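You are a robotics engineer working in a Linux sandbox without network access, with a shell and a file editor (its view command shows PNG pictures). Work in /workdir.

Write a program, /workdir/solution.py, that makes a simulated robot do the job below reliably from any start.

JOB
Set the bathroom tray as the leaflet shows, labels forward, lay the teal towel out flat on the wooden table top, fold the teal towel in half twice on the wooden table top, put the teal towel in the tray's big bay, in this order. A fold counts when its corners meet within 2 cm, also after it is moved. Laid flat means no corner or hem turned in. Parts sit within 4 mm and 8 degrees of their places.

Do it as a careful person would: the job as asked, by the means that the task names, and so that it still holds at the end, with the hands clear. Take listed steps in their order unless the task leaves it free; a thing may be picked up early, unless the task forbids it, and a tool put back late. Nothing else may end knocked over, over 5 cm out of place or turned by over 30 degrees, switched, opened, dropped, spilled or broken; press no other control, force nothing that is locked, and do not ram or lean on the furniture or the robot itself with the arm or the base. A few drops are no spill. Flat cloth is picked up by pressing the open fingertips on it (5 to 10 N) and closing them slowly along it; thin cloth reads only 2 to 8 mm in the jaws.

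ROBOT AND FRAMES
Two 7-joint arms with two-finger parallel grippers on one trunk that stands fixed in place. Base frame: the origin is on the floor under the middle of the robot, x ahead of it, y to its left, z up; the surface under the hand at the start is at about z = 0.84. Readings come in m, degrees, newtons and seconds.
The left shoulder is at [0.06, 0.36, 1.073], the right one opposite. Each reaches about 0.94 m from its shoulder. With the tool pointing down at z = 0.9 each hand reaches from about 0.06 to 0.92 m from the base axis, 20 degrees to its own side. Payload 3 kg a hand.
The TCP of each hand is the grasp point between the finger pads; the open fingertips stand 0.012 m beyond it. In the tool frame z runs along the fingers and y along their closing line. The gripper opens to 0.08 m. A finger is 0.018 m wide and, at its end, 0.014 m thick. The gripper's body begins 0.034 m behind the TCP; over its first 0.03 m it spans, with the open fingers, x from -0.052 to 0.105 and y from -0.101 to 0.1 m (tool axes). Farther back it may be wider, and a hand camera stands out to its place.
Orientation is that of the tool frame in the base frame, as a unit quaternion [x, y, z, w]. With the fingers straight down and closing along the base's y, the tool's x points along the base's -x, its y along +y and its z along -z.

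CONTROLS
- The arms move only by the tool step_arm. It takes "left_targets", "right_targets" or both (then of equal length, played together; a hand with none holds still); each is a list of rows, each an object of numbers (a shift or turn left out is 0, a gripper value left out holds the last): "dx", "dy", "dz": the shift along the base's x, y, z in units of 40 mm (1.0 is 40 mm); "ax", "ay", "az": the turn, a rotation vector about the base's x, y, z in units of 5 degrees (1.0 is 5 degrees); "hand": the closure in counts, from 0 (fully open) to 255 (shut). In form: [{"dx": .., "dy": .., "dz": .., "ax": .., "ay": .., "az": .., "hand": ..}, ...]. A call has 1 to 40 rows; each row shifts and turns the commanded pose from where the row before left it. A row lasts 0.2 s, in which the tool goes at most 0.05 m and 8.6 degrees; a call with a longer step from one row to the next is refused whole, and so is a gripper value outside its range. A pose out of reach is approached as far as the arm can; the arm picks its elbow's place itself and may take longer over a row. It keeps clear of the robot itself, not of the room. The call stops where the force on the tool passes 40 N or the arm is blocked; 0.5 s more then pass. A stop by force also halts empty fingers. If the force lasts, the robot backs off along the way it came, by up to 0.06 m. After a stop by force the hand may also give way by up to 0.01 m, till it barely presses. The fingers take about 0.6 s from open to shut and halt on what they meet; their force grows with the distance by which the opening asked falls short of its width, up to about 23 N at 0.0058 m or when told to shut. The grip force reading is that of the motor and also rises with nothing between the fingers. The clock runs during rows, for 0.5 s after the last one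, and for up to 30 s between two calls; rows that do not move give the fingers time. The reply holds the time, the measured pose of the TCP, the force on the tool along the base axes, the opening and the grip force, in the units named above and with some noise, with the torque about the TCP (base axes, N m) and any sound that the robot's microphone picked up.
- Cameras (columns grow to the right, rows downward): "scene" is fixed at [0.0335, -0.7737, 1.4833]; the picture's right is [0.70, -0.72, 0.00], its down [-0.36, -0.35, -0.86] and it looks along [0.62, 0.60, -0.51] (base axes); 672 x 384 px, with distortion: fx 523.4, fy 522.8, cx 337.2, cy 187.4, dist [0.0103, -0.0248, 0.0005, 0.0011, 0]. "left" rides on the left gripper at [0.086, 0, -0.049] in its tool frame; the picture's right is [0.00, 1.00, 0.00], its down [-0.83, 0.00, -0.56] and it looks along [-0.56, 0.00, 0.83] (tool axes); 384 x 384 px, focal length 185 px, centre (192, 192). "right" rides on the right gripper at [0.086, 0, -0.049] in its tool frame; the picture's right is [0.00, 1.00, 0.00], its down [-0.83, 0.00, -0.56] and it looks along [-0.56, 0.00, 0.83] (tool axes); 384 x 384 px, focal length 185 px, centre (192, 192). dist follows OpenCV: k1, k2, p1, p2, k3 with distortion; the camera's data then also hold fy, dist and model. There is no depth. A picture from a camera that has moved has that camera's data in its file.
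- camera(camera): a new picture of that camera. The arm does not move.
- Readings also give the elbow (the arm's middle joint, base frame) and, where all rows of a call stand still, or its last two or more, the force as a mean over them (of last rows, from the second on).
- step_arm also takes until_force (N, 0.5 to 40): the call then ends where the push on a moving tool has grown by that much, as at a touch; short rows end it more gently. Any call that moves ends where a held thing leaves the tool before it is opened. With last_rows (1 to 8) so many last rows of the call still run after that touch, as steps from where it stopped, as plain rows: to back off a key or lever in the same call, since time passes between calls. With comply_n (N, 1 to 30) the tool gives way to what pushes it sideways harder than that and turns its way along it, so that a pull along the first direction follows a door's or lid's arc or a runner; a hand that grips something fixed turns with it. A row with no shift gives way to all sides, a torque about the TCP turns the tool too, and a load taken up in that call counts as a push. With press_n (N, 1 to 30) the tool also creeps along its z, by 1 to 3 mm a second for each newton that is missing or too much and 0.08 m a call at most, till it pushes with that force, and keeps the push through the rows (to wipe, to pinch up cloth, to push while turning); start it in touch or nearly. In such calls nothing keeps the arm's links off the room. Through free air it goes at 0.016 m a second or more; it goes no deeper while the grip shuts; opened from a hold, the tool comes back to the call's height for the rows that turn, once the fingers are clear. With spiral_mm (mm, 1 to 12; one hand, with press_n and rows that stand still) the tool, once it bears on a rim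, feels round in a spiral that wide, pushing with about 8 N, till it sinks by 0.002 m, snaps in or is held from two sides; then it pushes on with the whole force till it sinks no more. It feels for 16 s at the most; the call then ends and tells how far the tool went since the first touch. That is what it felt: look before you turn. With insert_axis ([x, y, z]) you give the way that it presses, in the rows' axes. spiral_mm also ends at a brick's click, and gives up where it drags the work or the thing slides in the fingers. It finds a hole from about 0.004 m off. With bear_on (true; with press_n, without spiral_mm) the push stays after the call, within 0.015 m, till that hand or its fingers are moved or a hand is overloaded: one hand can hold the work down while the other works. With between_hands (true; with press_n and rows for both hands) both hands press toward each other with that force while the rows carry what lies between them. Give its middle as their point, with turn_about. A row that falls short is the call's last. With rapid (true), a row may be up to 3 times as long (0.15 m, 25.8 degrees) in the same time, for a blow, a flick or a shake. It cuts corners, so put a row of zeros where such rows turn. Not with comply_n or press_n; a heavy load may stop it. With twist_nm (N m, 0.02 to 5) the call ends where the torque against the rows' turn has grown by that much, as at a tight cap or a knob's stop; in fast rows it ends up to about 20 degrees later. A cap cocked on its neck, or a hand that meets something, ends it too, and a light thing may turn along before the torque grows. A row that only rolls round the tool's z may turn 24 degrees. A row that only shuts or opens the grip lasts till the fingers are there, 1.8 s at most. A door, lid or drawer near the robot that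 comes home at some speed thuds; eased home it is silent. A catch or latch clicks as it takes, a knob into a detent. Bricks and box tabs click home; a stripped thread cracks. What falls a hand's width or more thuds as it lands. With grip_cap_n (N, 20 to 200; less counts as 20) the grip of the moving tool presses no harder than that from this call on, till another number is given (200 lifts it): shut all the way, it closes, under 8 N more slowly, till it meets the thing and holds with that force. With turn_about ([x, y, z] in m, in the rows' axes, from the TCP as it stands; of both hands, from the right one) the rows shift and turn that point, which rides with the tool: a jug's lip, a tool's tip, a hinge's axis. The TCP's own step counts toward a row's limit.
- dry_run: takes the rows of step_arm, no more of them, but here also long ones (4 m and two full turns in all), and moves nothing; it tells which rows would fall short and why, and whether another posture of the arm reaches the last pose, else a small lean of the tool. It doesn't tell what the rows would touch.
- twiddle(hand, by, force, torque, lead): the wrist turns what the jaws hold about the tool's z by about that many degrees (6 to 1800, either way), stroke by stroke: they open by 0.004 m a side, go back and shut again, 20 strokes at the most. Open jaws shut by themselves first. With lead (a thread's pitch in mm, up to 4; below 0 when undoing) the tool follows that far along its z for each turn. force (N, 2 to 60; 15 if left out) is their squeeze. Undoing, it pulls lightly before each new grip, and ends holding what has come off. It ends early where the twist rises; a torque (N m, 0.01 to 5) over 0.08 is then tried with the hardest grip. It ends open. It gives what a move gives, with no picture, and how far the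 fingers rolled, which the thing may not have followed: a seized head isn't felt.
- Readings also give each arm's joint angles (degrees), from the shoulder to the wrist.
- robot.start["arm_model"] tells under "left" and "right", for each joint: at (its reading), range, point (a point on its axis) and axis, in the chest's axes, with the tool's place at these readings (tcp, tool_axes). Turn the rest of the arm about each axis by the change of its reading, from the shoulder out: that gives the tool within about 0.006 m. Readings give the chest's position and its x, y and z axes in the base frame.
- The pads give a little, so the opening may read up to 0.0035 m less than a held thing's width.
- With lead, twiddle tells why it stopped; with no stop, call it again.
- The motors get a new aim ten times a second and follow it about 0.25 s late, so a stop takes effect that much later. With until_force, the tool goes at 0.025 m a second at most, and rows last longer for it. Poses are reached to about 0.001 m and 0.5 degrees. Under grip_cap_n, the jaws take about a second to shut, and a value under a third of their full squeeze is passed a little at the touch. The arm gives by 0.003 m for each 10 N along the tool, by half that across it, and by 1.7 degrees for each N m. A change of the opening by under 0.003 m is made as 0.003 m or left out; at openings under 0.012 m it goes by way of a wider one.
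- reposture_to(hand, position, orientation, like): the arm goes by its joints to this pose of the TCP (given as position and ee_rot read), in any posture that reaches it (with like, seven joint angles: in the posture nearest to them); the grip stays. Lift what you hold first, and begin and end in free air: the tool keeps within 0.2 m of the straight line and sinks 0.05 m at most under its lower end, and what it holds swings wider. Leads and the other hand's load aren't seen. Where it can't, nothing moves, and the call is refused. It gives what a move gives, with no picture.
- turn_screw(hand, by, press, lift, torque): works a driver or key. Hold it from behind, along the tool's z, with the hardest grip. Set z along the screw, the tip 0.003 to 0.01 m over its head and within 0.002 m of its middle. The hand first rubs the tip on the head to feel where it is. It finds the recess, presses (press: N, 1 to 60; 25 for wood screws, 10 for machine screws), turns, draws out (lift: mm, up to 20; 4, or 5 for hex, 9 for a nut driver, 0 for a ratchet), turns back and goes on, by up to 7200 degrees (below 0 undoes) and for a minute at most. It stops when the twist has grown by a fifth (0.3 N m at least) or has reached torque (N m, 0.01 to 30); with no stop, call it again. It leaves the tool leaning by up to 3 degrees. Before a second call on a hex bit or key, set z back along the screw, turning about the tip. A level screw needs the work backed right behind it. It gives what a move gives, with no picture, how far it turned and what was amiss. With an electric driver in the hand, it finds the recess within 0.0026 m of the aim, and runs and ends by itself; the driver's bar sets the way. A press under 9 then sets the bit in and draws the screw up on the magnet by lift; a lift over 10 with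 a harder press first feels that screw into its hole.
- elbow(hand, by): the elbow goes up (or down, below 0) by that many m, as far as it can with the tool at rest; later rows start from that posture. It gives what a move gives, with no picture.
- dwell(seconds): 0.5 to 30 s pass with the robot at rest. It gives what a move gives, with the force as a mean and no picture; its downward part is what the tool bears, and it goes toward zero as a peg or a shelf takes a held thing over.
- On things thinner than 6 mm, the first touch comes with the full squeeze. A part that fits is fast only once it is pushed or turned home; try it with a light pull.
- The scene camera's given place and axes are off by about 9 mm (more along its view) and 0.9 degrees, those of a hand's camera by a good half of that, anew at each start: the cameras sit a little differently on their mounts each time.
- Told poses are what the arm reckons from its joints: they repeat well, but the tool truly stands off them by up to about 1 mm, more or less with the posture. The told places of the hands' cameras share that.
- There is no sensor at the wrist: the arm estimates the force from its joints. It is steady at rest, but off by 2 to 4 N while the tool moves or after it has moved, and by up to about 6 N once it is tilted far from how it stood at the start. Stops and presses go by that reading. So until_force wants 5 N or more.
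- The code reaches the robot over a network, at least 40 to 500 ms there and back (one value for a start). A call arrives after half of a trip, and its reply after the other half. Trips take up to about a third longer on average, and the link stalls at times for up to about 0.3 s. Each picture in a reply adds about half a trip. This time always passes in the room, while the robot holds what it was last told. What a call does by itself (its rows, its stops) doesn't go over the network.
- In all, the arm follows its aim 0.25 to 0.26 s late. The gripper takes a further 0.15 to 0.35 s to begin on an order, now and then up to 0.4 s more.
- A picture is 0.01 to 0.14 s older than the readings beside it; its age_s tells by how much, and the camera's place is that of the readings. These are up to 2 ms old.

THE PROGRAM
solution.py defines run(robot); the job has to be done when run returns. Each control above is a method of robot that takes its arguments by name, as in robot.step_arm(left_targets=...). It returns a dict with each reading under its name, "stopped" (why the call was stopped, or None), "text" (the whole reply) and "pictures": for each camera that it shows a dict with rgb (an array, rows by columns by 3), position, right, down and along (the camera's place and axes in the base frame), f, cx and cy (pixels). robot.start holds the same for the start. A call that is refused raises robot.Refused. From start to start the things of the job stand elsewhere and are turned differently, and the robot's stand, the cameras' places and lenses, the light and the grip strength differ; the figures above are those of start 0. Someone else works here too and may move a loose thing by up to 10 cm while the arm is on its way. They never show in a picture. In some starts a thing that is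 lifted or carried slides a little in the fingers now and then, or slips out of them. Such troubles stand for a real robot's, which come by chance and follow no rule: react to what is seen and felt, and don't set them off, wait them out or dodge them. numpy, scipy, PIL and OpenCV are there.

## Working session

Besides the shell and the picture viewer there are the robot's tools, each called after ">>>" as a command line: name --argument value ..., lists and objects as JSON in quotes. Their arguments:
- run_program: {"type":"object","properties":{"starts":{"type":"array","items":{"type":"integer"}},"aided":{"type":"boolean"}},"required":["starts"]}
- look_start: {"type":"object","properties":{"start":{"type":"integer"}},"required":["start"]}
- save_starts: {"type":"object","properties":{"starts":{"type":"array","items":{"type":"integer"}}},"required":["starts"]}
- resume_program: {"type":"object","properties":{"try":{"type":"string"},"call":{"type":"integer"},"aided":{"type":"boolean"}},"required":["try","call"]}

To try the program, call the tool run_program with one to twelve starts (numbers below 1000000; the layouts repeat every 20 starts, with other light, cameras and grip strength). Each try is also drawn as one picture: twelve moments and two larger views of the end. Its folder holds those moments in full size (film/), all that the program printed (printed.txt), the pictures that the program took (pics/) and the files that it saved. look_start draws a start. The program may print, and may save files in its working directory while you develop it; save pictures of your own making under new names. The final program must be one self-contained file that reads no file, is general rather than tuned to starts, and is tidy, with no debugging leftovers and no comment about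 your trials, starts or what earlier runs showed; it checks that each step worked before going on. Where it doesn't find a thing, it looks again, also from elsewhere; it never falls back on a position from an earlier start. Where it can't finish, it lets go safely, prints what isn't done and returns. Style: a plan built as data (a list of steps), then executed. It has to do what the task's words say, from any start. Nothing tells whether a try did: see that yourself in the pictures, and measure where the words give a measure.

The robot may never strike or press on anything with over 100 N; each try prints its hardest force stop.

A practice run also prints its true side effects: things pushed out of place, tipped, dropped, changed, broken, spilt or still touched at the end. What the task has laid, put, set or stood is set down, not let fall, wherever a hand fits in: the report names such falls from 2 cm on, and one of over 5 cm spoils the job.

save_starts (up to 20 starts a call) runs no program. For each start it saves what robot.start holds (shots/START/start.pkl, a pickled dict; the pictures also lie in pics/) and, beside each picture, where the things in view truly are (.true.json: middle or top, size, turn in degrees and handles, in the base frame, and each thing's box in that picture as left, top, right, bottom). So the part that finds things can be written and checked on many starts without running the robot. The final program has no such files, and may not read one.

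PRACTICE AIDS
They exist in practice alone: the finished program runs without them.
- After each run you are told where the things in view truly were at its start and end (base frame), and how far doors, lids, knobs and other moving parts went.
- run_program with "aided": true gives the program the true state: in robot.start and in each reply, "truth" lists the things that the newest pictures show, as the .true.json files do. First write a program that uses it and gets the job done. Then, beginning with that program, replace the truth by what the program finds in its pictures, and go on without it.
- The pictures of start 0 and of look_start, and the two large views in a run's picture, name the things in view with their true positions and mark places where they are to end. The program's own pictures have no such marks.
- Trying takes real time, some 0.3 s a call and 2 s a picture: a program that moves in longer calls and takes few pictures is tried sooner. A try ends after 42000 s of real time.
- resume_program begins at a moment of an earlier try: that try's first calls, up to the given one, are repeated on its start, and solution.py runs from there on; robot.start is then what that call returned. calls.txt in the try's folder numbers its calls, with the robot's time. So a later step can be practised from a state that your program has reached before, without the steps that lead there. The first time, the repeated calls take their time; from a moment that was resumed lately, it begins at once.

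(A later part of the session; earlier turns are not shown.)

```bash
cd /workdir; cat dev/core.py dev/see.py; cat dev/mkfull.sh dev/mk.sh; cat dev/dbgw.py dev/full.py
```

```text
import itertools
import math
from dataclasses import dataclass
from functools import partial
from typing import Callable

import cv2
import numpy as np
from scipy import ndimage, optimize
from scipy.sparse import csgraph
from scipy.spatial.transform import Rotation

HANDS = ("left", "right")
SHOULDER = {"left": np.array([0.06, 0.36, 1.073]), "right": np.array([0.06, -0.36, 1.073])}
SIDE = {"left": 1.0, "right": -1.0}
TOOL_DOWN = np.diag([-1.0, 1.0, -1.0])
TABLE = 0.84
FINGERTIP = 0.012
WRIST_NEAR, WRIST_REACH = 0.183, 0.705
ELBOW_UP = [-26.0, -45.0, 0.0, 142.0, 0.0, 83.0, -36.0]
ELBOW_OUT = [25.0, -57.0, -35.0, 141.0, -27.0, 92.0, -6.0]
ELBOW_WIDE = [25.0, -15.0, -55.0, 132.0, -10.0, 57.0, -150.0]


class Setback(Exception):
    """A step did not work out; it may be tried again."""


def other_than(hand):
    return HANDS[hand == "left"]


def unit(v):
    v = np.asarray(v, float)
    return v / max(np.linalg.norm(v), 1e-12)


def heading(v):
    return math.degrees(math.atan2(v[1], v[0]))


def towards(degrees):
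    return np.array([math.cos(math.radians(degrees)), math.sin(math.radians(degrees))])


def left_of(v):
    return np.array([-v[1], v[0]])


def wrap(angle, period=360.0):
    return (angle + period / 2) % period - period / 2


def turned(v, degrees):
    """The plane vector or vectors v, turned about the origin."""
    c, s = towards(degrees)
    return np.asarray(v, float) @ np.array([[c, s], [-s, c]])


def pose(xy, z, yaw, lean=(0.0, 0.0)):
    """A tool pose: the TCP, the way its camera faces, and the way and degrees its fingers lean."""
    return np.array([xy[0], xy[1], z, yaw, lean[0], lean[1]], float)


def shifted(p, dx=0.0, dy=0.0, dz=0.0):
    return p + np.array([dx, dy, dz, 0, 0, 0])


def leaning(lean):
    """The turn that swings the lower end of an upright thing this way, by so many degrees."""
    return Rotation.from_rotvec([lean[1], -lean[0], 0.0], degrees=True).as_matrix()


def tool_axes(p):
    return leaning(p[4:]) @ Rotation.from_euler("z", p[3], degrees=True).as_matrix() @ TOOL_DOWN


def pose_of(place, axes, about):
    """The pose of a tool with these axes, with its yaw within half a turn of the given one."""
    lean = unit(axes[:2, 2]) * math.degrees(math.acos(np.clip(-axes[2, 2], -1, 1)))
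    return pose(place, place[2], about + wrap(heading(leaning(-lean) @ -axes[:, 0]) - about), lean)


def bearing(hand, xy):
    return heading(np.asarray(xy[:2]) - SHOULDER[hand][:2])


def wrist_angles(hand, p):
    """About what the last two joints read at this pose with the elbow up: the wrist's bend, and its turn (-209 to 119)."""
    axes = tool_axes(p)
    along, centre = axes[:, 2], p[:3] - 0.207 * axes[:, 2] - SHOULDER[hand]
    forearm, outward = np.r_[unit(centre[:2]), 0.0], np.zeros(3)
    for _ in range(5):
        outward = unit(outward + unit(forearm - forearm @ along * along))
        wrist = centre - 0.088 * outward
        span = np.linalg.norm(wrist)
        slope = math.asin(wrist[2] / span) - math.acos(min((span ** 2 + 0.0476) / (0.7856 * span), 1.0)) - 0.2116
        forearm = np.r_[unit(wrist[:2]) * math.cos(slope), math.sin(slope)]
    upright = SIDE[hand] * (p[3] - bearing(hand, p))
    turn = SIDE[hand] * heading(-outward @ axes)
    return math.degrees(math.acos(forearm @ along)), upright + wrap(turn - upright)


def easy_yaw(hand, xy, yaw, period=360.0):
    """The equivalent of the yaw that is nearest to the middle of the wrist's range."""
    middle = bearing(hand, xy) - 45.0 * SIDE[hand]
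    return middle + wrap(yaw - middle, period)


def wrist_distance(hand, p):
    along = tool_axes(p)[:, 2]
    v = p[:3] - 0.207 * along - SHOULDER[hand]
    axial = v @ along
    return math.hypot(math.sqrt(max(v @ v - axial * axial, 0.0)) - 0.088, axial)


def in_reach(hand, p):
    """The pose, leaning away from the shoulder as far as is needed to reach it."""
    p = p.copy()
    for _ in range(70):
        if wrist_distance(hand, p) <= WRIST_REACH:
            break
        p[4:] += towards(bearing(hand, p))
    return p


def counts(opening):
    return float(np.clip(255.0 * (1.0 - opening / 0.08), 0.0, 255.0))


class Arms:
    """Moves the two arms along straight lines between poses and keeps the newest readings."""

    def __init__(self, robot):
        self.robot = robot
        self.now = robot.start

    def call(self, control, **arguments):
        try:
            reply = getattr(self.robot, control)(**arguments)
        except self.robot.Refused as refusal:
            raise Setback(f"{control} was refused: {refusal}") from refusal
        if "left_position" in reply:
            self.now = reply
        return reply

    def axes(self, hand):
        return Rotation.from_quat(self.now[hand + "_ee_rot"]).as_matrix()

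    def pose(self, hand):
        place = self.now[hand + "_position"]
        return pose_of(place, self.axes(hand), bearing(hand, place) + SIDE[hand] * self.now[hand + "_joint angles"][6])

    def width(self, hand):
        return self.now[hand + "_width"]

    def push(self, hand):
        return self.now[hand + "_ft_force"][2]

    def move(self, paths, step=0.045, turn=8.0, opening=None, rest=0, **options):
        """Takes each hand through its list of poses; the hands pass their poses together."""
        paths = {h: [self.pose(h)] + list(np.atleast_2d(path)) for h, path in paths.items()}
        rows = {h: [] for h in paths}
        for leg in range(1, len(next(iter(paths.values())))):
            spans = [path[leg] - path[leg - 1] for path in paths.values()]
            need = max(max(np.linalg.norm(s[:3]) / step, np.linalg.norm(s[3:]) / turn) for s in spans)
            for hand, path in paths.items():
                stops = np.linspace(path[leg - 1], path[leg], max(1, math.ceil(need - 1e-6)) + 1)
                rows[hand] += [self.row(a, b) for a, b in zip(stops, stops[1:])]
        for hand_rows in rows.values():
            hand_rows += [{} for _ in range(rest)]
            if opening is not None:
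                hand_rows[0]["hand"] = counts(opening)
        if step > 0.05 or turn > 8.3:
            options["rapid"] = True
        return self.play(rows, **options)

    def travel(self, paths, **options):
        """A brisk move through free air."""
        return self.move(paths, step=0.08, turn=20.0, **options)

    @staticmethod
    def row(a, b):
        turn = Rotation.from_matrix(tool_axes(b) @ tool_axes(a).T).as_rotvec(degrees=True)
        values = np.r_[(b[:3] - a[:3]) / 0.04, turn / 5.0]
        return {key: float(v) for key, v in zip(("dx", "dy", "dz", "ax", "ay", "az"), values)}

    def play(self, rows, **options):
        for first in range(0, len(next(iter(rows.values()))), 40):
            reply = self.call("step_arm", **{h + "_targets": r[first:first + 40] for h, r in rows.items()}, **options)
            if reply["stopped"]:
                if "left the tool" in reply["stopped"] or "until_force" not in options:
                    raise Setback(reply["stopped"])
                break
        return reply

    def touch(self, paths, force, step=0.004):
        """Moves slowly till the push on the hand has grown by the force; tells whether it did."""
        return bool(self.move(paths, step=step, until_force=force)["stopped"])

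    def straighten(self, hand, posture):
        """With the hand in free air, brings its arm near to this posture where the elbow has wandered."""
        if abs(self.now[hand + "_joint angles"][0] - posture[0]) > 25.0:
            self.call("reposture_to", hand=hand, position=list(self.now[hand + "_position"]),
                      orientation=list(self.now[hand + "_ee_rot"]), like=posture)

    def grip(self, hands, openings, **options):
        """Takes the fingers through these openings with the arms at rest."""
        return self.play({h: [{"hand": counts(o)} for o in np.atleast_1d(openings)] for h in hands}, **options)

    def miss(self, hand, goal):
        """How far the hand stands from the pose: in m and in degrees."""
        turn = Rotation.from_matrix(tool_axes(goal) @ self.axes(hand).T).magnitude()
        return np.linalg.norm(self.pose(hand)[:3] - goal[:3]), math.degrees(turn)

    def check(self, hand, goal):
        distance, angle = self.miss(hand, goal)
        if distance > 0.008 or angle > 4.0:
            raise Setback(f"the {hand} hand fell short of its goal")


def disc(radius, corners=32):
    angles = np.arange(corners) * 2 * np.pi / corners
    return radius * np.c_[np.cos(angles), np.sin(angles)]


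def slab(length, width, rounding=0.002):
    """The outline of a rectangle with rounded corners."""
    arc = turned(disc(rounding, 16), 11.25)
    return arc + np.sign(arc) * [length / 2 - rounding, width / 2 - rounding]


def solid(*levels):
    """The corners of a convex body that has these outlines at these heights."""
    return np.vstack([np.c_[outline, np.full(len(outline), z)] for outline, z in levels])


def is_askew(place):
    return len(place) > 4


def placed(points, place):
    """The points of a thing that stands at this place: x, y, z, its turn and, if it is askew, its lean."""
    points = np.c_[turned(points[:, :2], place[3]), points[:, 2]]
    return (points @ leaning(place[4:]).T if is_askew(place) else points) + place[:3]


def ramp(values, low, high):
    return np.clip((values - low) / (high - low), 0.0, 1.0)


TABLE_TONES = np.array([0.12, -0.26, 5.15])

# How surely a pixel has a colour, by its redness, blueness and brightness against the table's wood.
COLOURS = {
    "orange": lambda red, blue, light: ramp(red, 0.08, 0.18) * np.maximum(
        ramp(blue, -0.35, -0.75) * ramp(light, -1.5, -1.0), ramp(blue, 0.05, -0.05) * ramp(light, -0.3, -0.1)),
    "green": lambda red, blue, light: ramp(red, -0.2, -0.55) * ramp(blue, 0.1, -0.05),
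    "pink": lambda red, blue, light: ramp(red - 0.25 * blue, -0.05, 0.08) * ramp(blue, 0.08, 0.26) * ramp(light, -1.7, -1.2),
    "blue": lambda red, blue, light: ramp(blue, 0.3, 0.55) * ramp(red, 0.2, 0.05),
    "yellow": lambda red, blue, light: ramp(blue + 3 * red, -0.12, -0.4) * ramp(red, -0.3, -0.15) * ramp(blue, -0.08, -0.25) * ramp(light, -1.3, -0.8),
    "white": lambda red, blue, light: ramp(blue - red, 0.1, 0.3) * ramp(abs(red + 0.08), 0.2, 0.1) * ramp(blue, 0.45, 0.35) * ramp(light, -0.9, -0.3),
    "label": lambda red, blue, light: ramp(blue, -0.02, 0.12) * ramp(abs(red + 0.05), 0.25, 0.12) * ramp(light, -1.9, -1.4),
    "teal": lambda red, blue, light: ramp(red, -0.15, -0.55) * ramp(blue, -0.15, 0.0) * ramp(blue, 0.5, 0.4),
    "wood": lambda red, blue, light: ramp(abs(red), 0.14, 0.08) * ramp(blue, 0.16, 0.1) * ramp(blue, -0.4, -0.3) * ramp(light, -1.1, -0.8),
    "brown": lambda red, blue, light: ramp(red + 0.4 * blue, 0.05, 0.18) * ramp(light, -0.1, -0.4),
}


class View:
    """A picture of a hand's camera, with the pose of that hand and the error of the camera's mount."""

    def __init__(self, picture, tcp, tool, opening, mount):
        self.rgb = picture["rgb"].astype(np.float32)
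        self.focal = picture["f"]
        self.centre = np.array([picture["cx"], picture["cy"]]) - 0.5
        self.told_origin = np.array(picture["position"], float)
        self.told_axes = np.array([picture["right"], picture["down"], picture["along"]], float).T
        self.tcp, self.tool = np.array(tcp, float), tool
        self.set_mount(mount)
        self.opening = opening
        self.free = ~self.hand_mask(opening)
        logs = np.log(cv2.GaussianBlur(self.rgb, (0, 0), 0.6) + 4.0)
        tones = np.dstack([logs[..., 0] - logs[..., 1], logs[..., 2] - logs[..., 1], logs[..., 1]])
        wood = self.free & np.all(np.abs(tones - TABLE_TONES) < [0.1, 0.16, 0.6], 2)
        table = np.median(tones[wood], 0) if wood.sum() > 2000 else TABLE_TONES
        gain = np.clip(TABLE_TONES[1] / table[1], 0.85, 1.4)
        self.tones = (tones - table) * [gain, gain, 1.0]
        smooth = np.where(self.free[..., None], cv2.GaussianBlur(np.sqrt(self.rgb), (0, 0), 0.6), np.float32("nan"))
        self.slopes = [cv2.Sobel(smooth, -1, *order, scale=1 / 8) for order in ((1, 0), (0, 1))]

    def colour(self, *names):
        """How surely each pixel has one of these colours; not a number where the hand hides it."""
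        sure = np.max([COLOURS[name](*np.moveaxis(self.tones, 2, 0)) for name in names], 0)
        return np.where(self.free, sure, np.nan)

    def set_mount(self, mount):
        self.origin = self.told_origin + self.told_axes @ mount[:3]
        self.axes = self.told_axes @ Rotation.from_rotvec(mount[3:]).as_matrix()

    def pixels(self, points):
        local = (points - self.origin) @ self.axes
        return self.centre + self.focal * local[..., :2] / np.maximum(local[..., 2:], 1e-3)

    def points(self, pixels, z):
        """Where the rays of these pixels meet the level z."""
        flat = (np.asarray(pixels, float) - self.centre) / self.focal
        rays = np.concatenate([flat, np.ones_like(flat[..., :1])], -1) @ self.axes.T
        return self.origin + rays * (z - self.origin[2]) / np.minimum(rays[..., 2:], -1e-3)

    def mask(self, *solids):
        covered = np.zeros(self.rgb.shape[:2], np.uint8)
        for corners in solids:
            hull = cv2.convexHull(np.clip(self.pixels(corners), -1e4, 1e4).astype(np.float32))
            cv2.fillConvexPoly(covered, np.round(hull * 16).astype(np.int32), 1, shift=4)
        return covered > 0

    def hand_mask(self, opening):
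        tip = slab(0.024, 0.021) + [0.0, opening / 2 + 0.007]
        root = slab(0.030, 0.026) + [0.0, opening / 2 + 0.020]
        fingers = [solid((tip, 0.014), (tip, -0.010)), solid((tip, 0.0), (root, -0.020), (root, -0.036))]
        parts = fingers + [f * [1, -1, 1] for f in fingers] + [solid((slab(0.05, 0.22), -0.030), (slab(0.05, 0.22), -0.07))]
        return self.mask(*(self.tcp + part @ self.tool.T for part in parts))

    def sample(self, image, pixels):
        """The image at these pixels; not a number outside it."""
        pixels = np.asarray(pixels, np.float32)
        return cv2.remap(image.astype(np.float32), pixels[..., 0], pixels[..., 1], cv2.INTER_LINEAR,
                         borderValue=(math.nan,) * 3)

    def outline(self, solids, spacing=3.0):
        """Points of the solids that lie on their joint silhouette, and its outward normals in the picture."""
        flats = [self.pixels(corners).astype(np.float32) for corners in solids]
        hulls = [cv2.convexHull(flat, returnPoints=False)[:, 0] for flat in flats]
        points, normals = [], []
        for corners, flat, hull in zip(solids, flats, hulls):
            sides = flat[np.roll(hull, -1)] - flat[hull]
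            lengths = np.maximum(np.linalg.norm(sides, axis=1), 1e-6)
            ends = np.cumsum(lengths)
            stops = np.linspace(0.0, ends[-1], int(np.clip(ends[-1] / spacing, 12, 300)), endpoint=False)
            k = np.searchsorted(ends, stops)
            share = (1.0 - (ends[k] - stops) / lengths[k])[:, None]
            near, far = hull[k], np.roll(hull, -1)[k]
            depth = np.maximum((corners - self.origin) @ self.axes[:, 2], 1e-3)[:, None]
            share = share * depth[near] / (share * depth[near] + (1 - share) * depth[far])
            spots = corners[near] * (1 - share) + corners[far] * share
            bare = np.ones(len(spots), bool)
            for other, other_hull in zip(flats, hulls):
                if other is not flat:
                    bare &= [cv2.pointPolygonTest(other[other_hull], tuple(p), True) < -1.0 for p in self.pixels(spots)]
            points.append(spots[bare])
            normals.append((sides[k][:, ::-1] * [1, -1] / lengths[k, None])[bare])
        return np.vstack(points), np.vstack(normals)

    def edges(self, image, points, normals, reach):
        """Near each point, the pixel where the image falls most steeply along the normal, and that fall."""
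        steps = np.arange(-reach - 1.5, reach + 1.6, 0.5)
        start = self.pixels(points)
        line = start[:, None] + steps[:, None] * normals[:, None]
        aside = normals[:, None, ::-1] * [1, -1]
        profile = sum(self.sample(image, line + k * aside) for k in (-1, 0, 1)) / 3
        fall = profile[:, :-4] - profile[:, 4:]
        seen = np.isfinite(fall).all(1)
        fall = np.nan_to_num(fall)
        best = np.argmax(fall[:, 1:-1] * (1.0 - 0.3 * (steps[3:-3] / reach) ** 2), 1) + 1
        before, peak, after = (fall[np.arange(len(best)), best + k] for k in (-1, 0, 1))
        nudge = np.clip(0.5 * (after - before) / np.maximum(2 * peak - before - after, 1e-6), -1, 1)
        return start + (steps[best + 2] + 0.5 * nudge)[:, None] * normals, np.where(seen, np.maximum(peak, 0.0), 0.0), seen
#!/bin/bash
X="dev/cloth.py dev/towel.py dev/main.py" /workdir/dev/mk.sh dev/dbgw.py dev/full.py "$@"
#!/bin/bash
cd /workdir; cat dev/core.py dev/see.py dev/find.py dev/room.py dev/tray.py ${X:-} dev/dbg.py dev/dbgt.py "$@" > solution.py; python3 -m py_compile solution.py && wc -l solution.py
def tw(s,tag):
    t=TR.get('teal towel'); a=s.arms
    log(' p%d'%NP[0],tag,'t%.0f'%a.now['time'],*([' '.join(mm(c) for c in t['own_corners']),t['lies_open']] if t else []))
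def _after_look(s,r,*a,**k):
    a_=s.cloth().area; c=s.cloth(FLAT if a_>.075 else STRIP if a_>.048 else PACKET); Q=np.array([q.xy for q in c.quad()]); tw(s,'look')
    log('    quad',' '.join(mm(q) for q in Q),'sides',mm(np.linalg.norm(Q-np.roll(Q,-1,0),axis=1)),'bow %.0f area %.0f'%(1e3*max(abs(depth_inside(Q,xy)) for xy in c.outline),1e4*c.area),c.is_whole,'front %.3f side %.3f'%(s.front,s.side))
wrapm(TowelFolder,'look',_after_look)
wrapm(Cloth,'tip_offset',lambda s,r,xy: log('  p%d tip'%NP[0],mm(r),'true'+mm(min(xy+r-np.array(TR['teal towel']['own_corners'])[:,:2],key=np.linalg.norm)) if 'teal towel' in TR else ''))
wrapm(Cloth,'hem_offset',lambda s,r,xy,i: log('  p%d hem'%NP[0],mm(xy),'shift %.0f'%(1e3*r)))
wrapm(TowelFolder,'check_held',None,lambda s,hs,*a: log('  held',*[s.arms.width(h) for h in hs],traceback.extract_stack()[-3].name,'t%.0f'%s.arms.now['time']))
for _n in ('drag_open','take_corner','hang_and_lay','tow','trail','fold_once','fold_twice','stow','let_go'): wrapm(TowelFolder,_n,None,lambda s,*a,_n=_n: log(_n.upper()))
wrapm(Arms,'touch',lambda s,r,p,f,**k: f==7 and log('  stretch',r,np.linalg.norm(s.pose('left')[:2]-s.pose('right')[:2])))
MOCK='m_start' in os.getcwd()
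if MOCK:
    def _poly(kind,least=0.0045):
        def f(s,*a):
            r=s.arms.robot; r.front=x=s.setter.tray[0]-.185; y=s.side-.036; r.least=least
            R=lambda x0,x1,y0,y1:[(x0,y0),(x0,y1),(x1,y1),(x1,y0)]; b=s.setter.tray[:2]+(0,-.046)
            r.poly={'heap':[(x+.02,y-.18),(x+.2,y-.375),(x+.3,y-.28),(x+.27,y-.16),(x+.12,y-.09)],'drag':R(x-.07,min(x+.34,.62 if x<.3 else .7),y-.01,y-.3),'flat':R(x+.03,x+.32,y,y-.412),'strip':R(x+.175,x+.32,y,y-.412),'packet':R(x+.175,x+.32,y-.202,y-.412),'bay':R(b[0]-.105,b[0]+.105,b[1]+.072,b[1]-.072)}[kind]
        return f
    wrapm(TowelFolder,'lay_flat',None,_poly('heap')); wrapm(TowelFolder,'drag_open',None,_poly('drag')); wrapm(TowelFolder,'hang_and_lay',None,_poly('flat'))
    wrapm(TowelFolder,'pinch',None,lambda s,*a: (k:={'fold_once':('strip',.005),'fold_twice':('packet',.009),'stow':('bay',.014)}.get(next((f.name for f in traceback.extract_stack() if f.name in ('fold_once','fold_twice','stow')),''))) and _poly(*k)(s))
wrapm(TowelFolder,'pinch',None,lambda s,P,*a: log('  pinch',*[np.round(p.pose*[1e3,1e3,1e3,1,1,1]).astype(int) for p in P.values()]))
wrapm(TowelFolder,'take',None,lambda s,g: log('TAKE','top' if g.pinches['left'].doubt else 'short' if g.short else 'long',*[mm(t.pose[:2]) for t in g.pinches.values()]))
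wrapm(TowelFolder,'check_held',None,lambda s,hs,*a: any(s.arms.now[h+'_joint angles'][3]>166 for h in hs) and log('   CRAMPED',*[np.round(s.arms.now[h+'_joint angles']).astype(int) for h in hs],traceback.extract_stack()[-4].name))
def print(*a): log('>>',*a)
_si=Setback.__init__
def _sinit(s,*a):
    _si(s,*a); log('   RAISE',[f.name+':%d'%f.lineno for f in traceback.extract_stack()[-6:-1] if f.name!='g'])
Setback.__init__=_sinit
wrapm(TraySetter,'check',lambda s,r,p: log('CHECK t%.0f/%.0f'%(s.arms.now['time'],time.time()-_t0),*[terr(p,s.seat(p)) for p in PARTS]))
for _c in (TraySetter,TowelFolder): wrapm(_c,'let_go',None,lambda s: (log('   at',*[np.round(s.arms.pose(h)*[1e3,1e3,1e3,1,1,1]).astype(int) for h in HANDS],*[s.arms.width(h) for h in HANDS]),snap(s.arms,'fail')))
_mp=make_plan
def make_plan(*a):
    P=_mp(*a)
    for s in P[-4:]: s.tries=4
    return P
_c2=Arms.call
def _limit(s,c,**k):
    if time.time()-_t0>7000 and not MOCK: raise RuntimeError('real time is up')
    return _c2(s,c,**k)
Arms.call=_limit
_run=run
def run(robot):
    for t in robot.start.get('truth') or []: TR[t['name']]=t
    try: _run(robot)
    except Exception:
        log(traceback.format_exc())
        if MOCK: raise
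    log('END real %.0f'%(time.time()-_t0))
```

```bash
cd /workdir; cat dev/st.py dev/st1.py dev/t_rec.py dev/tv.py; python3 dev/st.py 60 62; python3 dev/st1.py 60 62; ls runs | tail -30
```

```text
import re,glob,sys,numpy as np
for f in sorted(sum([glob.glob('/workdir/runs/0%s*/log.txt'%a) for a in sys.argv[1:]],[])):
    globals().pop('O',0); st=None; last=None; ws=[]; hem=""
    for l in open(f):
        if l.strip().isupper() and l[0]!=' ' and len(l.split())==1: st=l.strip(); ws=[]; hem=''
        elif l.startswith('  held'): ws.append(l.split()[1])
        elif ' hem ' in l: hem=l.split()[-1]
        elif ' look t' in l:
            C=[[int(x) for x in m.split()] for m in re.findall(r'\(([-\d ]+)\)',l)]
            if len(C)!=4: continue
            C=np.array([c+[843]*(3-len(c)) for c in C],float)
            if st=='SMOOTH': ws=['','']
            if st in('FOLD_TWICE','STOW','SMOOTH') and last is not None and ws:
                if st=='FOLD_TWICE':
                    L=np.argsort(-last[:,1]); a,b=sorted(L[:2],key=lambda k:last[k,2]); c,d=sorted(L[2:],key=lambda k:last[k,2]); O=[c,d,b,a]; pre='%3d %3d'%tuple((last[b]-last[a])[[1,0]]*[-1,1])
                elif st=='STOW' and 'O' not in dir(): O=list(np.argsort(last[:,2]))
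                def rel(C):
                    u=np.array([0,-1.]) if st=='FOLD_TWICE' else np.array([1.,0]); v=np.array([-u[1],u[0]]); D=C[O]-C[O[0]]
                    return 'u %3d %3d %3d v %3d %3d %3d z %2d'%(*(D[1:,:2]@u),*(D[1:,:2]@v),D[:,2].max())+' max %2d'%max(np.linalg.norm((p-q)[:2]) for p in C for q in C)
                print(f.split('/')[-2][1:].replace('_start',':'),st[:4],ws[0],ws[-1],hem,'|',pre if st=='FOLD_TWICE' else '','|',rel(C))
            last=C; st=None
import re,glob,sys,numpy as np
for f in sorted(sum([glob.glob('/workdir/runs/0%s*/log.txt'%a) for a in sys.argv[1:]],[])):
    st=None; last=None; L=list(open(f)); Q=None; tips=[]; pin=None; ws=[]
    for i,l in enumerate(L):
        if l.strip().isupper() and l[0]!=' ' and len(l.split())==1: st=l.strip(); tips=[]; ws=[]
        elif ' tip ' in l: tips.append(l.split('tip')[1].strip())
        elif l.startswith('  held'): ws.append('/'.join('%.1f'%(1e3*float(x)) for x in l.split()[1:3] if x[0]=='0'))
        elif l.startswith('  pinch'): pin=[[int(x) for x in m.split(',')] for m in re.findall(r'\[([-\d, ]+)\]',l)]
        elif ' look t' in l:
            C=[[int(x) for x in m.split()] for m in re.findall(r'\(([-\d ]+)\)',l)]
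            if len(C)!=4: continue
            C=np.array([c+[843]*(3-len(c)) for c in C],float)
            Qn=np.array([[int(x) for x in m.split()] for m in re.findall(r'\(([-\d ]+)\)',L[i+1])[:4]],float)
            if st=='FOLD_ONCE' and last is not None:
                o=np.argsort(last[:,0]); NL,NR=sorted(o[:2],key=lambda k:-last[k,1]); FL,FR=sorted(o[2:],key=lambda k:-last[k,1])
                d=lambda X,a,b: np.linalg.norm((X[a]-X[b])[:2])
                print(f.split('/')[-2][1:].replace('_start',':'),'flat n %d f %d l %d r %d'%(d(last,NL,NR),d(last,FL,FR),d(last,NL,FL),d(last,NR,FR)),'seen n %d f %d'%(d(Q,0,1),d(Q,2,3)),'z',*(last[[NL,NR,FR,FL],2]-840).astype(int),'| strip n %d f %d'%(d(C,NL,NR),d(C,FL,FR)),'lead',int(C[FL,1]-C[NL,1]),int(C[FR,1]-C[NR,1]),'dx',int(C[NL,0]-C[FL,0]),int(C[NR,0]-C[FR,0]),'z',*(C[[NL,NR],2]-840).astype(int),'mv',*(C[[FL,FR],:2]-last[[FL,FR],:2]).astype(int),'lean',*[p[4:] for p in pin],ws[0])
            last=C; Q=Qn; st=None
import sys,re,glob,pickle
src=''.join(open('/workdir/dev/%s.py'%n).read() for n in 'core see find room tray cloth towel'.split()); exec(src)
mm=lambda c:'('+' '.join('%d'%round(1000*x) for x in c)+')'
def setup(d,n):
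    L=open(d+'/log.txt').read()
    tray=np.array(eval(re.findall(r'^tray \w+ (\[[^\]]*\])',L,re.M)[-1])); front=float(re.findall(r'front ([-\d.]+) side',L)[0])
    T=TraySetter(None,None); T.tray=T.first_tray=tray; T.places={p:T.seat(p) for p in PARTS}
    W=TowelFolder(None,None,T); W.front=front
    p=pickle.load(open(d+'/p%03d.pkl'%n,'rb')); W.view=View(p,p['tcp'],p['axes'],p['width'],p['mount'])
    return W,p
if __name__=='__main__':
  d=glob.glob('/workdir/runs/0%s_start%s'%tuple(sys.argv[1:3]))[0]
  for n in sys.argv[3:]:
    W,p=setup(d,int(n)); print(n,*[mm(c[:2]) for c in p['truth']['teal towel']['own_corners']],'| tips',*[mm(c.xy)+'%.1f'%c.flaw for c in W.cloth().corners()])
    for g in W.grasps(True): print('    ','top' if g.pinches['left'].doubt else 'short' if g.short else 'long',*[np.round(W.off_tray(t)*[1e3,1e3,1e3,1,1,1]).astype(int) for t in g.pinches.values()],crowds('left',g.pinches['left'].pose))
"""tv.py half cols run:start:n,n[@x,y] ... -> v/a.png: top-down crops round the towel with the true corners"""
import sys,pickle,cv2,numpy as np
half=float(sys.argv[1]); N=440; ims=[]
for a in sys.argv[3:]:
    r,s,ns=a.split(':')
    for n in ns.split(','):
        import glob
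        p=pickle.load(open(glob.glob('/workdir/runs/0%s_*start%s*/p%03d.pkl'%(r,s,int(n)))[0],'rb')); t=p['truth']['teal towel']; C=np.array(t['own_corners']); c=np.array(t['centre'][:2])
        from scipy.spatial.transform import Rotation as R
        A=np.array([p['right'],p['down'],p['along']]).T; o=np.array(p['position'])+A@p['mount'][:3]; A=A@R.from_rotvec(p['mount'][3:]).as_matrix()
        g=np.linspace(half,-half,N); P=np.stack([*np.meshgrid(c[0]+g,c[1]+g,indexing='ij'),np.full((N,N),.855)],-1); L=(P-o)@A; uv=np.float32(191.5+p['f']*L[...,:2]/L[...,2:])
        im=cv2.remap(p['rgb'][:,:,::-1].copy(),uv[...,0],uv[...,1],cv2.INTER_CUBIC); im=np.uint8(np.clip(im*1.25,0,255))
        for k,q in zip(('0','1','A','B'),C):
            q=o+(q-o)*(.855-o[2])/(q[2]-o[2]); u=tuple(int(x) for x in ((half-(q[:2]-c))/2/half*N)[::-1]); cv2.circle(im,u,2,(0,0,255),-1); cv2.putText(im,k,(u[0]+3,u[1]-3),0,.4,(0,0,255),1)
        cv2.putText(im,'%s p%s'%(s,n),(3,12),0,.45,(0,255,255),1); ims.append(im)
c=int(sys.argv[2]); ims+=[0*ims[0]]*(-len(ims)%c); cv2.imwrite('/workdir/v/a.png',np.vstack([np.hstack(ims[i:i+c]) for i in range(0,len(ims),c)]))
60:1060 FOLD 0.0078 0.0073 -4 |  13   2 | u  -2   5  -9 v   7  -1   1 z 22 max 14
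60:1060 STOW 0.0134 0.0126 -2 |  | u   1  13  -5 v   4  -6   1 z 17 max 19
60:1061 FOLD 0.0087 0.0073 -2 |  11   6 | u   0   5  -9 v   4  -4  -7 z 18 max 14
60:1061 STOW 0.0145 0.013 -3 |  | u   3  13   0 v   1 -10 -15 z 20 max 16
60:1062 FOLD 0.0077 0.0067 -2 |  12   5 | u  -3   5  -9 v   2  -5  -6 z 21 max 14
60:1062 STOW 0.0148 0.0138 -5 |  | u   4  16   0 v  -5 -13 -14 z 20 max 20
60:1063 FOLD 0.0075 0.0066 -2 |  12   4 | u  -1   4  -9 v   3  -2  -3 z 20 max 13
60:1063 STOW 0.0144 0.0132 -6 |  | u   4  13  -1 v  -4  -8  -9 z 17 max 15
60:1065 FOLD 0.0117 0.0088 -5 |  11  -1 | u   1   6  -8 v   6  -2   5 z 24 max 15
60:1065 STOW 0.0148 0.0129 -4 |  | u   0  10  -5 v   6  -4   3 z 22 max 16
60:1067 FOLD 0.0092 0.0071 -3 |  21   4 | u  -3  -5  -4 v   4   0  -9 z 18 max 13
60:1067 STOW 0.0161 0.0132 -4 |  | u   9   7   6 v  -3  -8 -16 z 17 max 17
60:1068 FOLD 0.0089 0.0076 -0 |  10   2 | u  -4  -4 -17 v   6  -1  -3 z 20 max 17
60:1068 STOW 0.0158 0.0122 -5 |  | u   4   9  -3 v   3  -7  -7 z 17 max 12
60:1069 FOLD 0.0099 0.0076 -5 |  10   6 | u   0   3  -9 v   4  -4  -7 z 18 max 14
60:1069 STOW 0.016 0.0139 -1 |  | u   2  10   2 v   3  -6  -8 z 17 max 12
60:1070 FOLD 0.0084 0.007 -0 |  10   3 | u  -1   3  -9 v   6  -2  -3 z 18 max 12
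60:1070 STOW 0.0132 0.0118 -4 |  | u   3  11   3 v  -1  -7  -6 z 16 max 13
60:1076 FOLD 0.0082 0.0074 -5 |  14   8 | u   2   4  -4 v   1  -8 -11 z 18 max 13
60:1076 STOW 0.0141 0.0127 -6 |  | u  14  12  10 v  -5 -12 -20 z 15 max 22
60:1096 FOLD 0.0083 0.0077 -3 |  12   5 | u  -1   3 -10 v   5  -4  -1 z 19 max 13
60:1096 STOW 0.015 0.0138 -7 |  | u  12   8   6 v   0  -5  -4 z 18 max 12
62:1081 FOLD 0.0087 0.0072 -4 |  10   5 | u   1   4  -9 v   5   5   3 z 18 max 13
62:1081 STOW 0.0167 0.0141 -3 |  | u   7  15   2 v   0   0  -2 z 17 max 15
62:1086 FOLD 0.0103 0.0073 -3 |   8   1 | u  -4   0 -15 v   5   6   6 z 20 max 16
62:1086 STOW 0.0143 0.0128 -5 |  | u   7  12  -5 v  -5  -1   2 z 17 max 17
62:1087 FOLD 0.0076 0.0068 -1 |  15   5 | u  -6 -15 -20 v   7  13  10 z 19 max 22
62:1087 STOW 0.0129 0.0118 -9 |  | u   0  -7  -7 v   5  15  10 z 17 max 16
62:1088 FOLD 0.0082 0.0075 -1 |  16   8 | u  -3  -2 -16 v   6   7   4 z 22 max 16
62:1088 STOW 0.015 0.0133 -3 |  | u  -1  12  -3 v   2   1   2 z 21 max 15
62:1091 FOLD 0.0087 0.0071 -3 |  11   1 | u  -1  -4 -18 v   5   2   4 z 17 max 18
62:1091 STOW 0.0161 0.0129 -5 |  | u  13  11   1 v   4   2   1 z 19 max 13
62:1093 FOLD 0.0088 0.007 -0 |  12   3 | u  -5  -7 -21 v   8   7   8 z 17 max 22
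62:1093 STOW 0.0187 0.0142 -4 |  | u   3   1  -8 v   1   2   1 z 17 max 11
62:1094 FOLD 0.01 0.0072 -2 |  11   4 | u  -5  -8 -21 v   8   7   6 z 17 max 21
62:1094 STOW 0.0148 0.0136 -3 |  | u   5  10  -4 v   6   5   3 z 20 max 14
62:1097 FOLD 0.008 0.007 -2 |  12   4 | u   7   4  -8 v -13  -5  -8 z 17 max 15
62:1097 STOW 0.015 0.0123 -5 |  | u  16  16  13 v -18  -9 -14 z 16 max 24
62:1098 FOLD 0.0084 0.007 -3 |  13   5 | u   3   4  -8 v   4   5   3 z 17 max 12
62:1098 STOW 0.0161 0.0144 -6 |  | u   2  11  -2 v   6   4   3 z 17 max 13
62:1114 FOLD 0.0086 0.0073 -3 |  12   4 | u  -5 -11 -20 v   8  10   7 z 17 max 21
62:1114 STOW 0.015 0.0123 -5 |  | u   3   0  -3 v   7  12   7 z 19 max 12
62:1116 FOLD 0.0069 0.0062 -1 |  15   4 | u  -3  -4 -16 v   1   4   3 z 19 max 16
62:1116 STOW 0.015 0.0133 -7 |  | u   6   9  -7 v  -3  -2   0 z 18 max 16
60:1060 flat n 410 f 409 l 292 r 299 seen n 408 f 408 z 3 3 3 3 | strip n 398 f 413 lead 13 -2 dx 2 7 z 12 16 mv [-2  2] [-3 -2] lean [0, 0] [0, 0] 5.7/4.2
60:1061 flat n 411 f 411 l 296 r 295 seen n 408 f 411 z 3 3 3 3 | strip n 402 f 414 lead 11 -1 dx 6 4 z 12 14 mv [-3  2] [ 2 -1] lean [0, 0] [0, 0] 4.3/6.1
60:1062 flat n 412 f 409 l 294 r 295 seen n 409 f 409 z 3 3 3 3 | strip n 399 f 413 lead 12 -2 dx 5 2 z 12 14 mv [-4  3] [ 0 -1] lean [0, 0] [0, 0] 6.2/4.6
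60:1063 flat n 410 f 410 l 296 r 296 seen n 410 f 411 z 3 3 3 4 | strip n 400 f 413 lead 12 -1 dx 4 2 z 14 15 mv [-2  2] [ 1 -1] lean [0, 0] [0, 0] 6.3/5.7
60:1065 flat n 410 f 408 l 291 r 298 seen n 405 f 405 z 3 3 3 3 | strip n 399 f 410 lead 11 0 dx -1 4 z 13 17 mv [-1  1] [-2 -1] lean [0, 0] [0, 0] 4.4/4.3
60:1067 flat n 417 f 408 l 293 r 293 seen n 417 f 409 z 3 3 3 3 | strip n 391 f 415 lead 21 -3 dx 4 2 z 12 18 mv [-17   5] [-1 -2] lean [0, 0] [0, 0] 4.5/4.8
60:1068 flat n 411 f 408 l 295 r 294 seen n 409 f 406 z 3 3 3 3 | strip n 397 f 412 lead 10 -5 dx 2 6 z 13 15 mv [-3  2] [-1 -2] lean [0, 0] [0, 0] 4.3/4.3
60:1069 flat n 412 f 410 l 295 r 299 seen n 409 f 412 z 3 3 3 3 | strip n 403 f 414 lead 10 -1 dx 6 4 z 13 16 mv [-6  3] [-2 -1] lean [0, 0] [0, 0] 6.2/4.8
60:1070 flat n 409 f 410 l 295 r 299 seen n 410 f 412 z 3 3 3 4 | strip n 403 f 414 lead 10 -1 dx 3 6 z 13 13 mv [-2  2] [-5 -2] lean [0, 0] [0, 0] 4.3/4.3
60:1076 flat n 415 f 412 l 296 r 290 seen n 415 f 410 z 4 7 13 12 | strip n 401 f 414 lead 14 1 dx 8 0 z 9 18 mv [-19   3] [3 1] lean [0, 0] [0, 0] 5.9/4.2
60:1096 flat n 419 f 412 l 295 r 294 seen n 421 f 414 z 5 4 12 16 | strip n 402 f 415 lead 12 -1 dx 5 3 z 11 17 mv [-3  2] [ 5 -1] lean [0, 0] [0, 0] 4.4/4.4
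62:1081 flat n 413 f 411 l 296 r 296 seen n 412 f 414 z 3 3 3 3 | strip n 402 f 412 lead 10 0 dx 5 6 z 14 15 mv [-2  1] [0 0] lean [0, 0] [0, 0] 6.1/6.1
62:1086 flat n 409 f 408 l 296 r 293 seen n 406 f 408 z 3 3 9 4 | strip n 399 f 411 lead 8 -4 dx 1 5 z 13 19 mv [-3  2] [ 1 -1] lean [0, 0] [0, 0] 6.6/6.2
62:1087 flat n 415 f 408 l 290 r 295 seen n 414 f 406 z 3 3 3 3 | strip n 390 f 411 lead 15 -6 dx 5 5 z 14 16 mv [1 3] [0 0] lean [0, 0] [0, 0] 6.5/6.1
62:1088 flat n 413 f 408 l 296 r 295 seen n 411 f 407 z 3 3 3 3 | strip n 394 f 414 lead 16 -4 dx 8 5 z 12 17 mv [-5  3] [-2 -3] lean [0, 0] [0, 5] 4.4/4.1
62:1091 flat n 413 f 410 l 293 r 295 seen n 410 f 412 z 3 3 3 4 | strip n 398 f 411 lead 11 -2 dx 1 2 z 14 21 mv [-1  1] [1 0] lean [0, 0] [0, 0] 6.4/6.0
62:1093 flat n 411 f 408 l 296 r 297 seen n 409 f 409 z 3 3 3 4 | strip n 396 f 414 lead 12 -6 dx 3 7 z 13 16 mv [-3  3] [-3 -3] lean [0, 0] [0, 0] 6.5/5.9
62:1094 flat n 411 f 411 l 295 r 298 seen n 406 f 411 z 3 3 3 3 | strip n 398 f 414 lead 11 -5 dx 4 7 z 13 14 mv [-1  2] [-2 -1] lean [0, 0] [0, 18] 4.8/4.6
62:1097 flat n 410 f 410 l 295 r 297 seen n 408 f 407 z 3 3 3 3 | strip n 407 f 412 lead 12 7 dx 4 -12 z 13 9 mv [-3  3] [-2  1] lean [0, 0] [0, 0] 4.6/7.0
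62:1098 flat n 410 f 409 l 294 r 296 seen n 406 f 410 z 3 3 3 3 | strip n 403 f 413 lead 13 3 dx 5 3 z 12 16 mv [-4  3] [ 0 -1] lean [0, 0] [0, 0] 6.7/6.1
62:1107 flat n 415 f 405 l 289 r 295 seen n 409 f 399 z 3 3 3 3 | strip n 380 f 410 lead 28 -2 dx 15 3 z 10 14 mv [-2  4] [ 0 -1] lean [0, 0] [0, 0] 6.2/6.2
62:1114 flat n 410 f 405 l 296 r 295 seen n 410 f 405 z 3 3 3 4 | strip n 393 f 411 lead 12 -6 dx 4 7 z 12 15 mv [-4  3] [-2 -3] lean [0, 0] [0, 18] 5.5/5.3
62:1116 flat n 415 f 409 l 293 r 292 seen n 412 f 405 z 3 3 9 3 | strip n 394 f 411 lead 15 -2 dx 4 1 z 13 16 mv [-2  2] [1 0] lean [0, 0] [0, 0] 4.4/6.2
057_start1051
057_start1054
057_start1056
058_start1056
059_start1056
060_start1060
060_start1061
060_start1062
060_start1063
060_start1065
060_start1067
060_start1068
060_start1069
060_start1070
060_start1074
060_start1076
060_start1096
061_start1074
062_start1081
062_start1086
062_start1087
062_start1088
062_start1091
062_start1093
062_start1094
062_start1097
062_start1098
062_start1107
062_start1114
062_start1116
```

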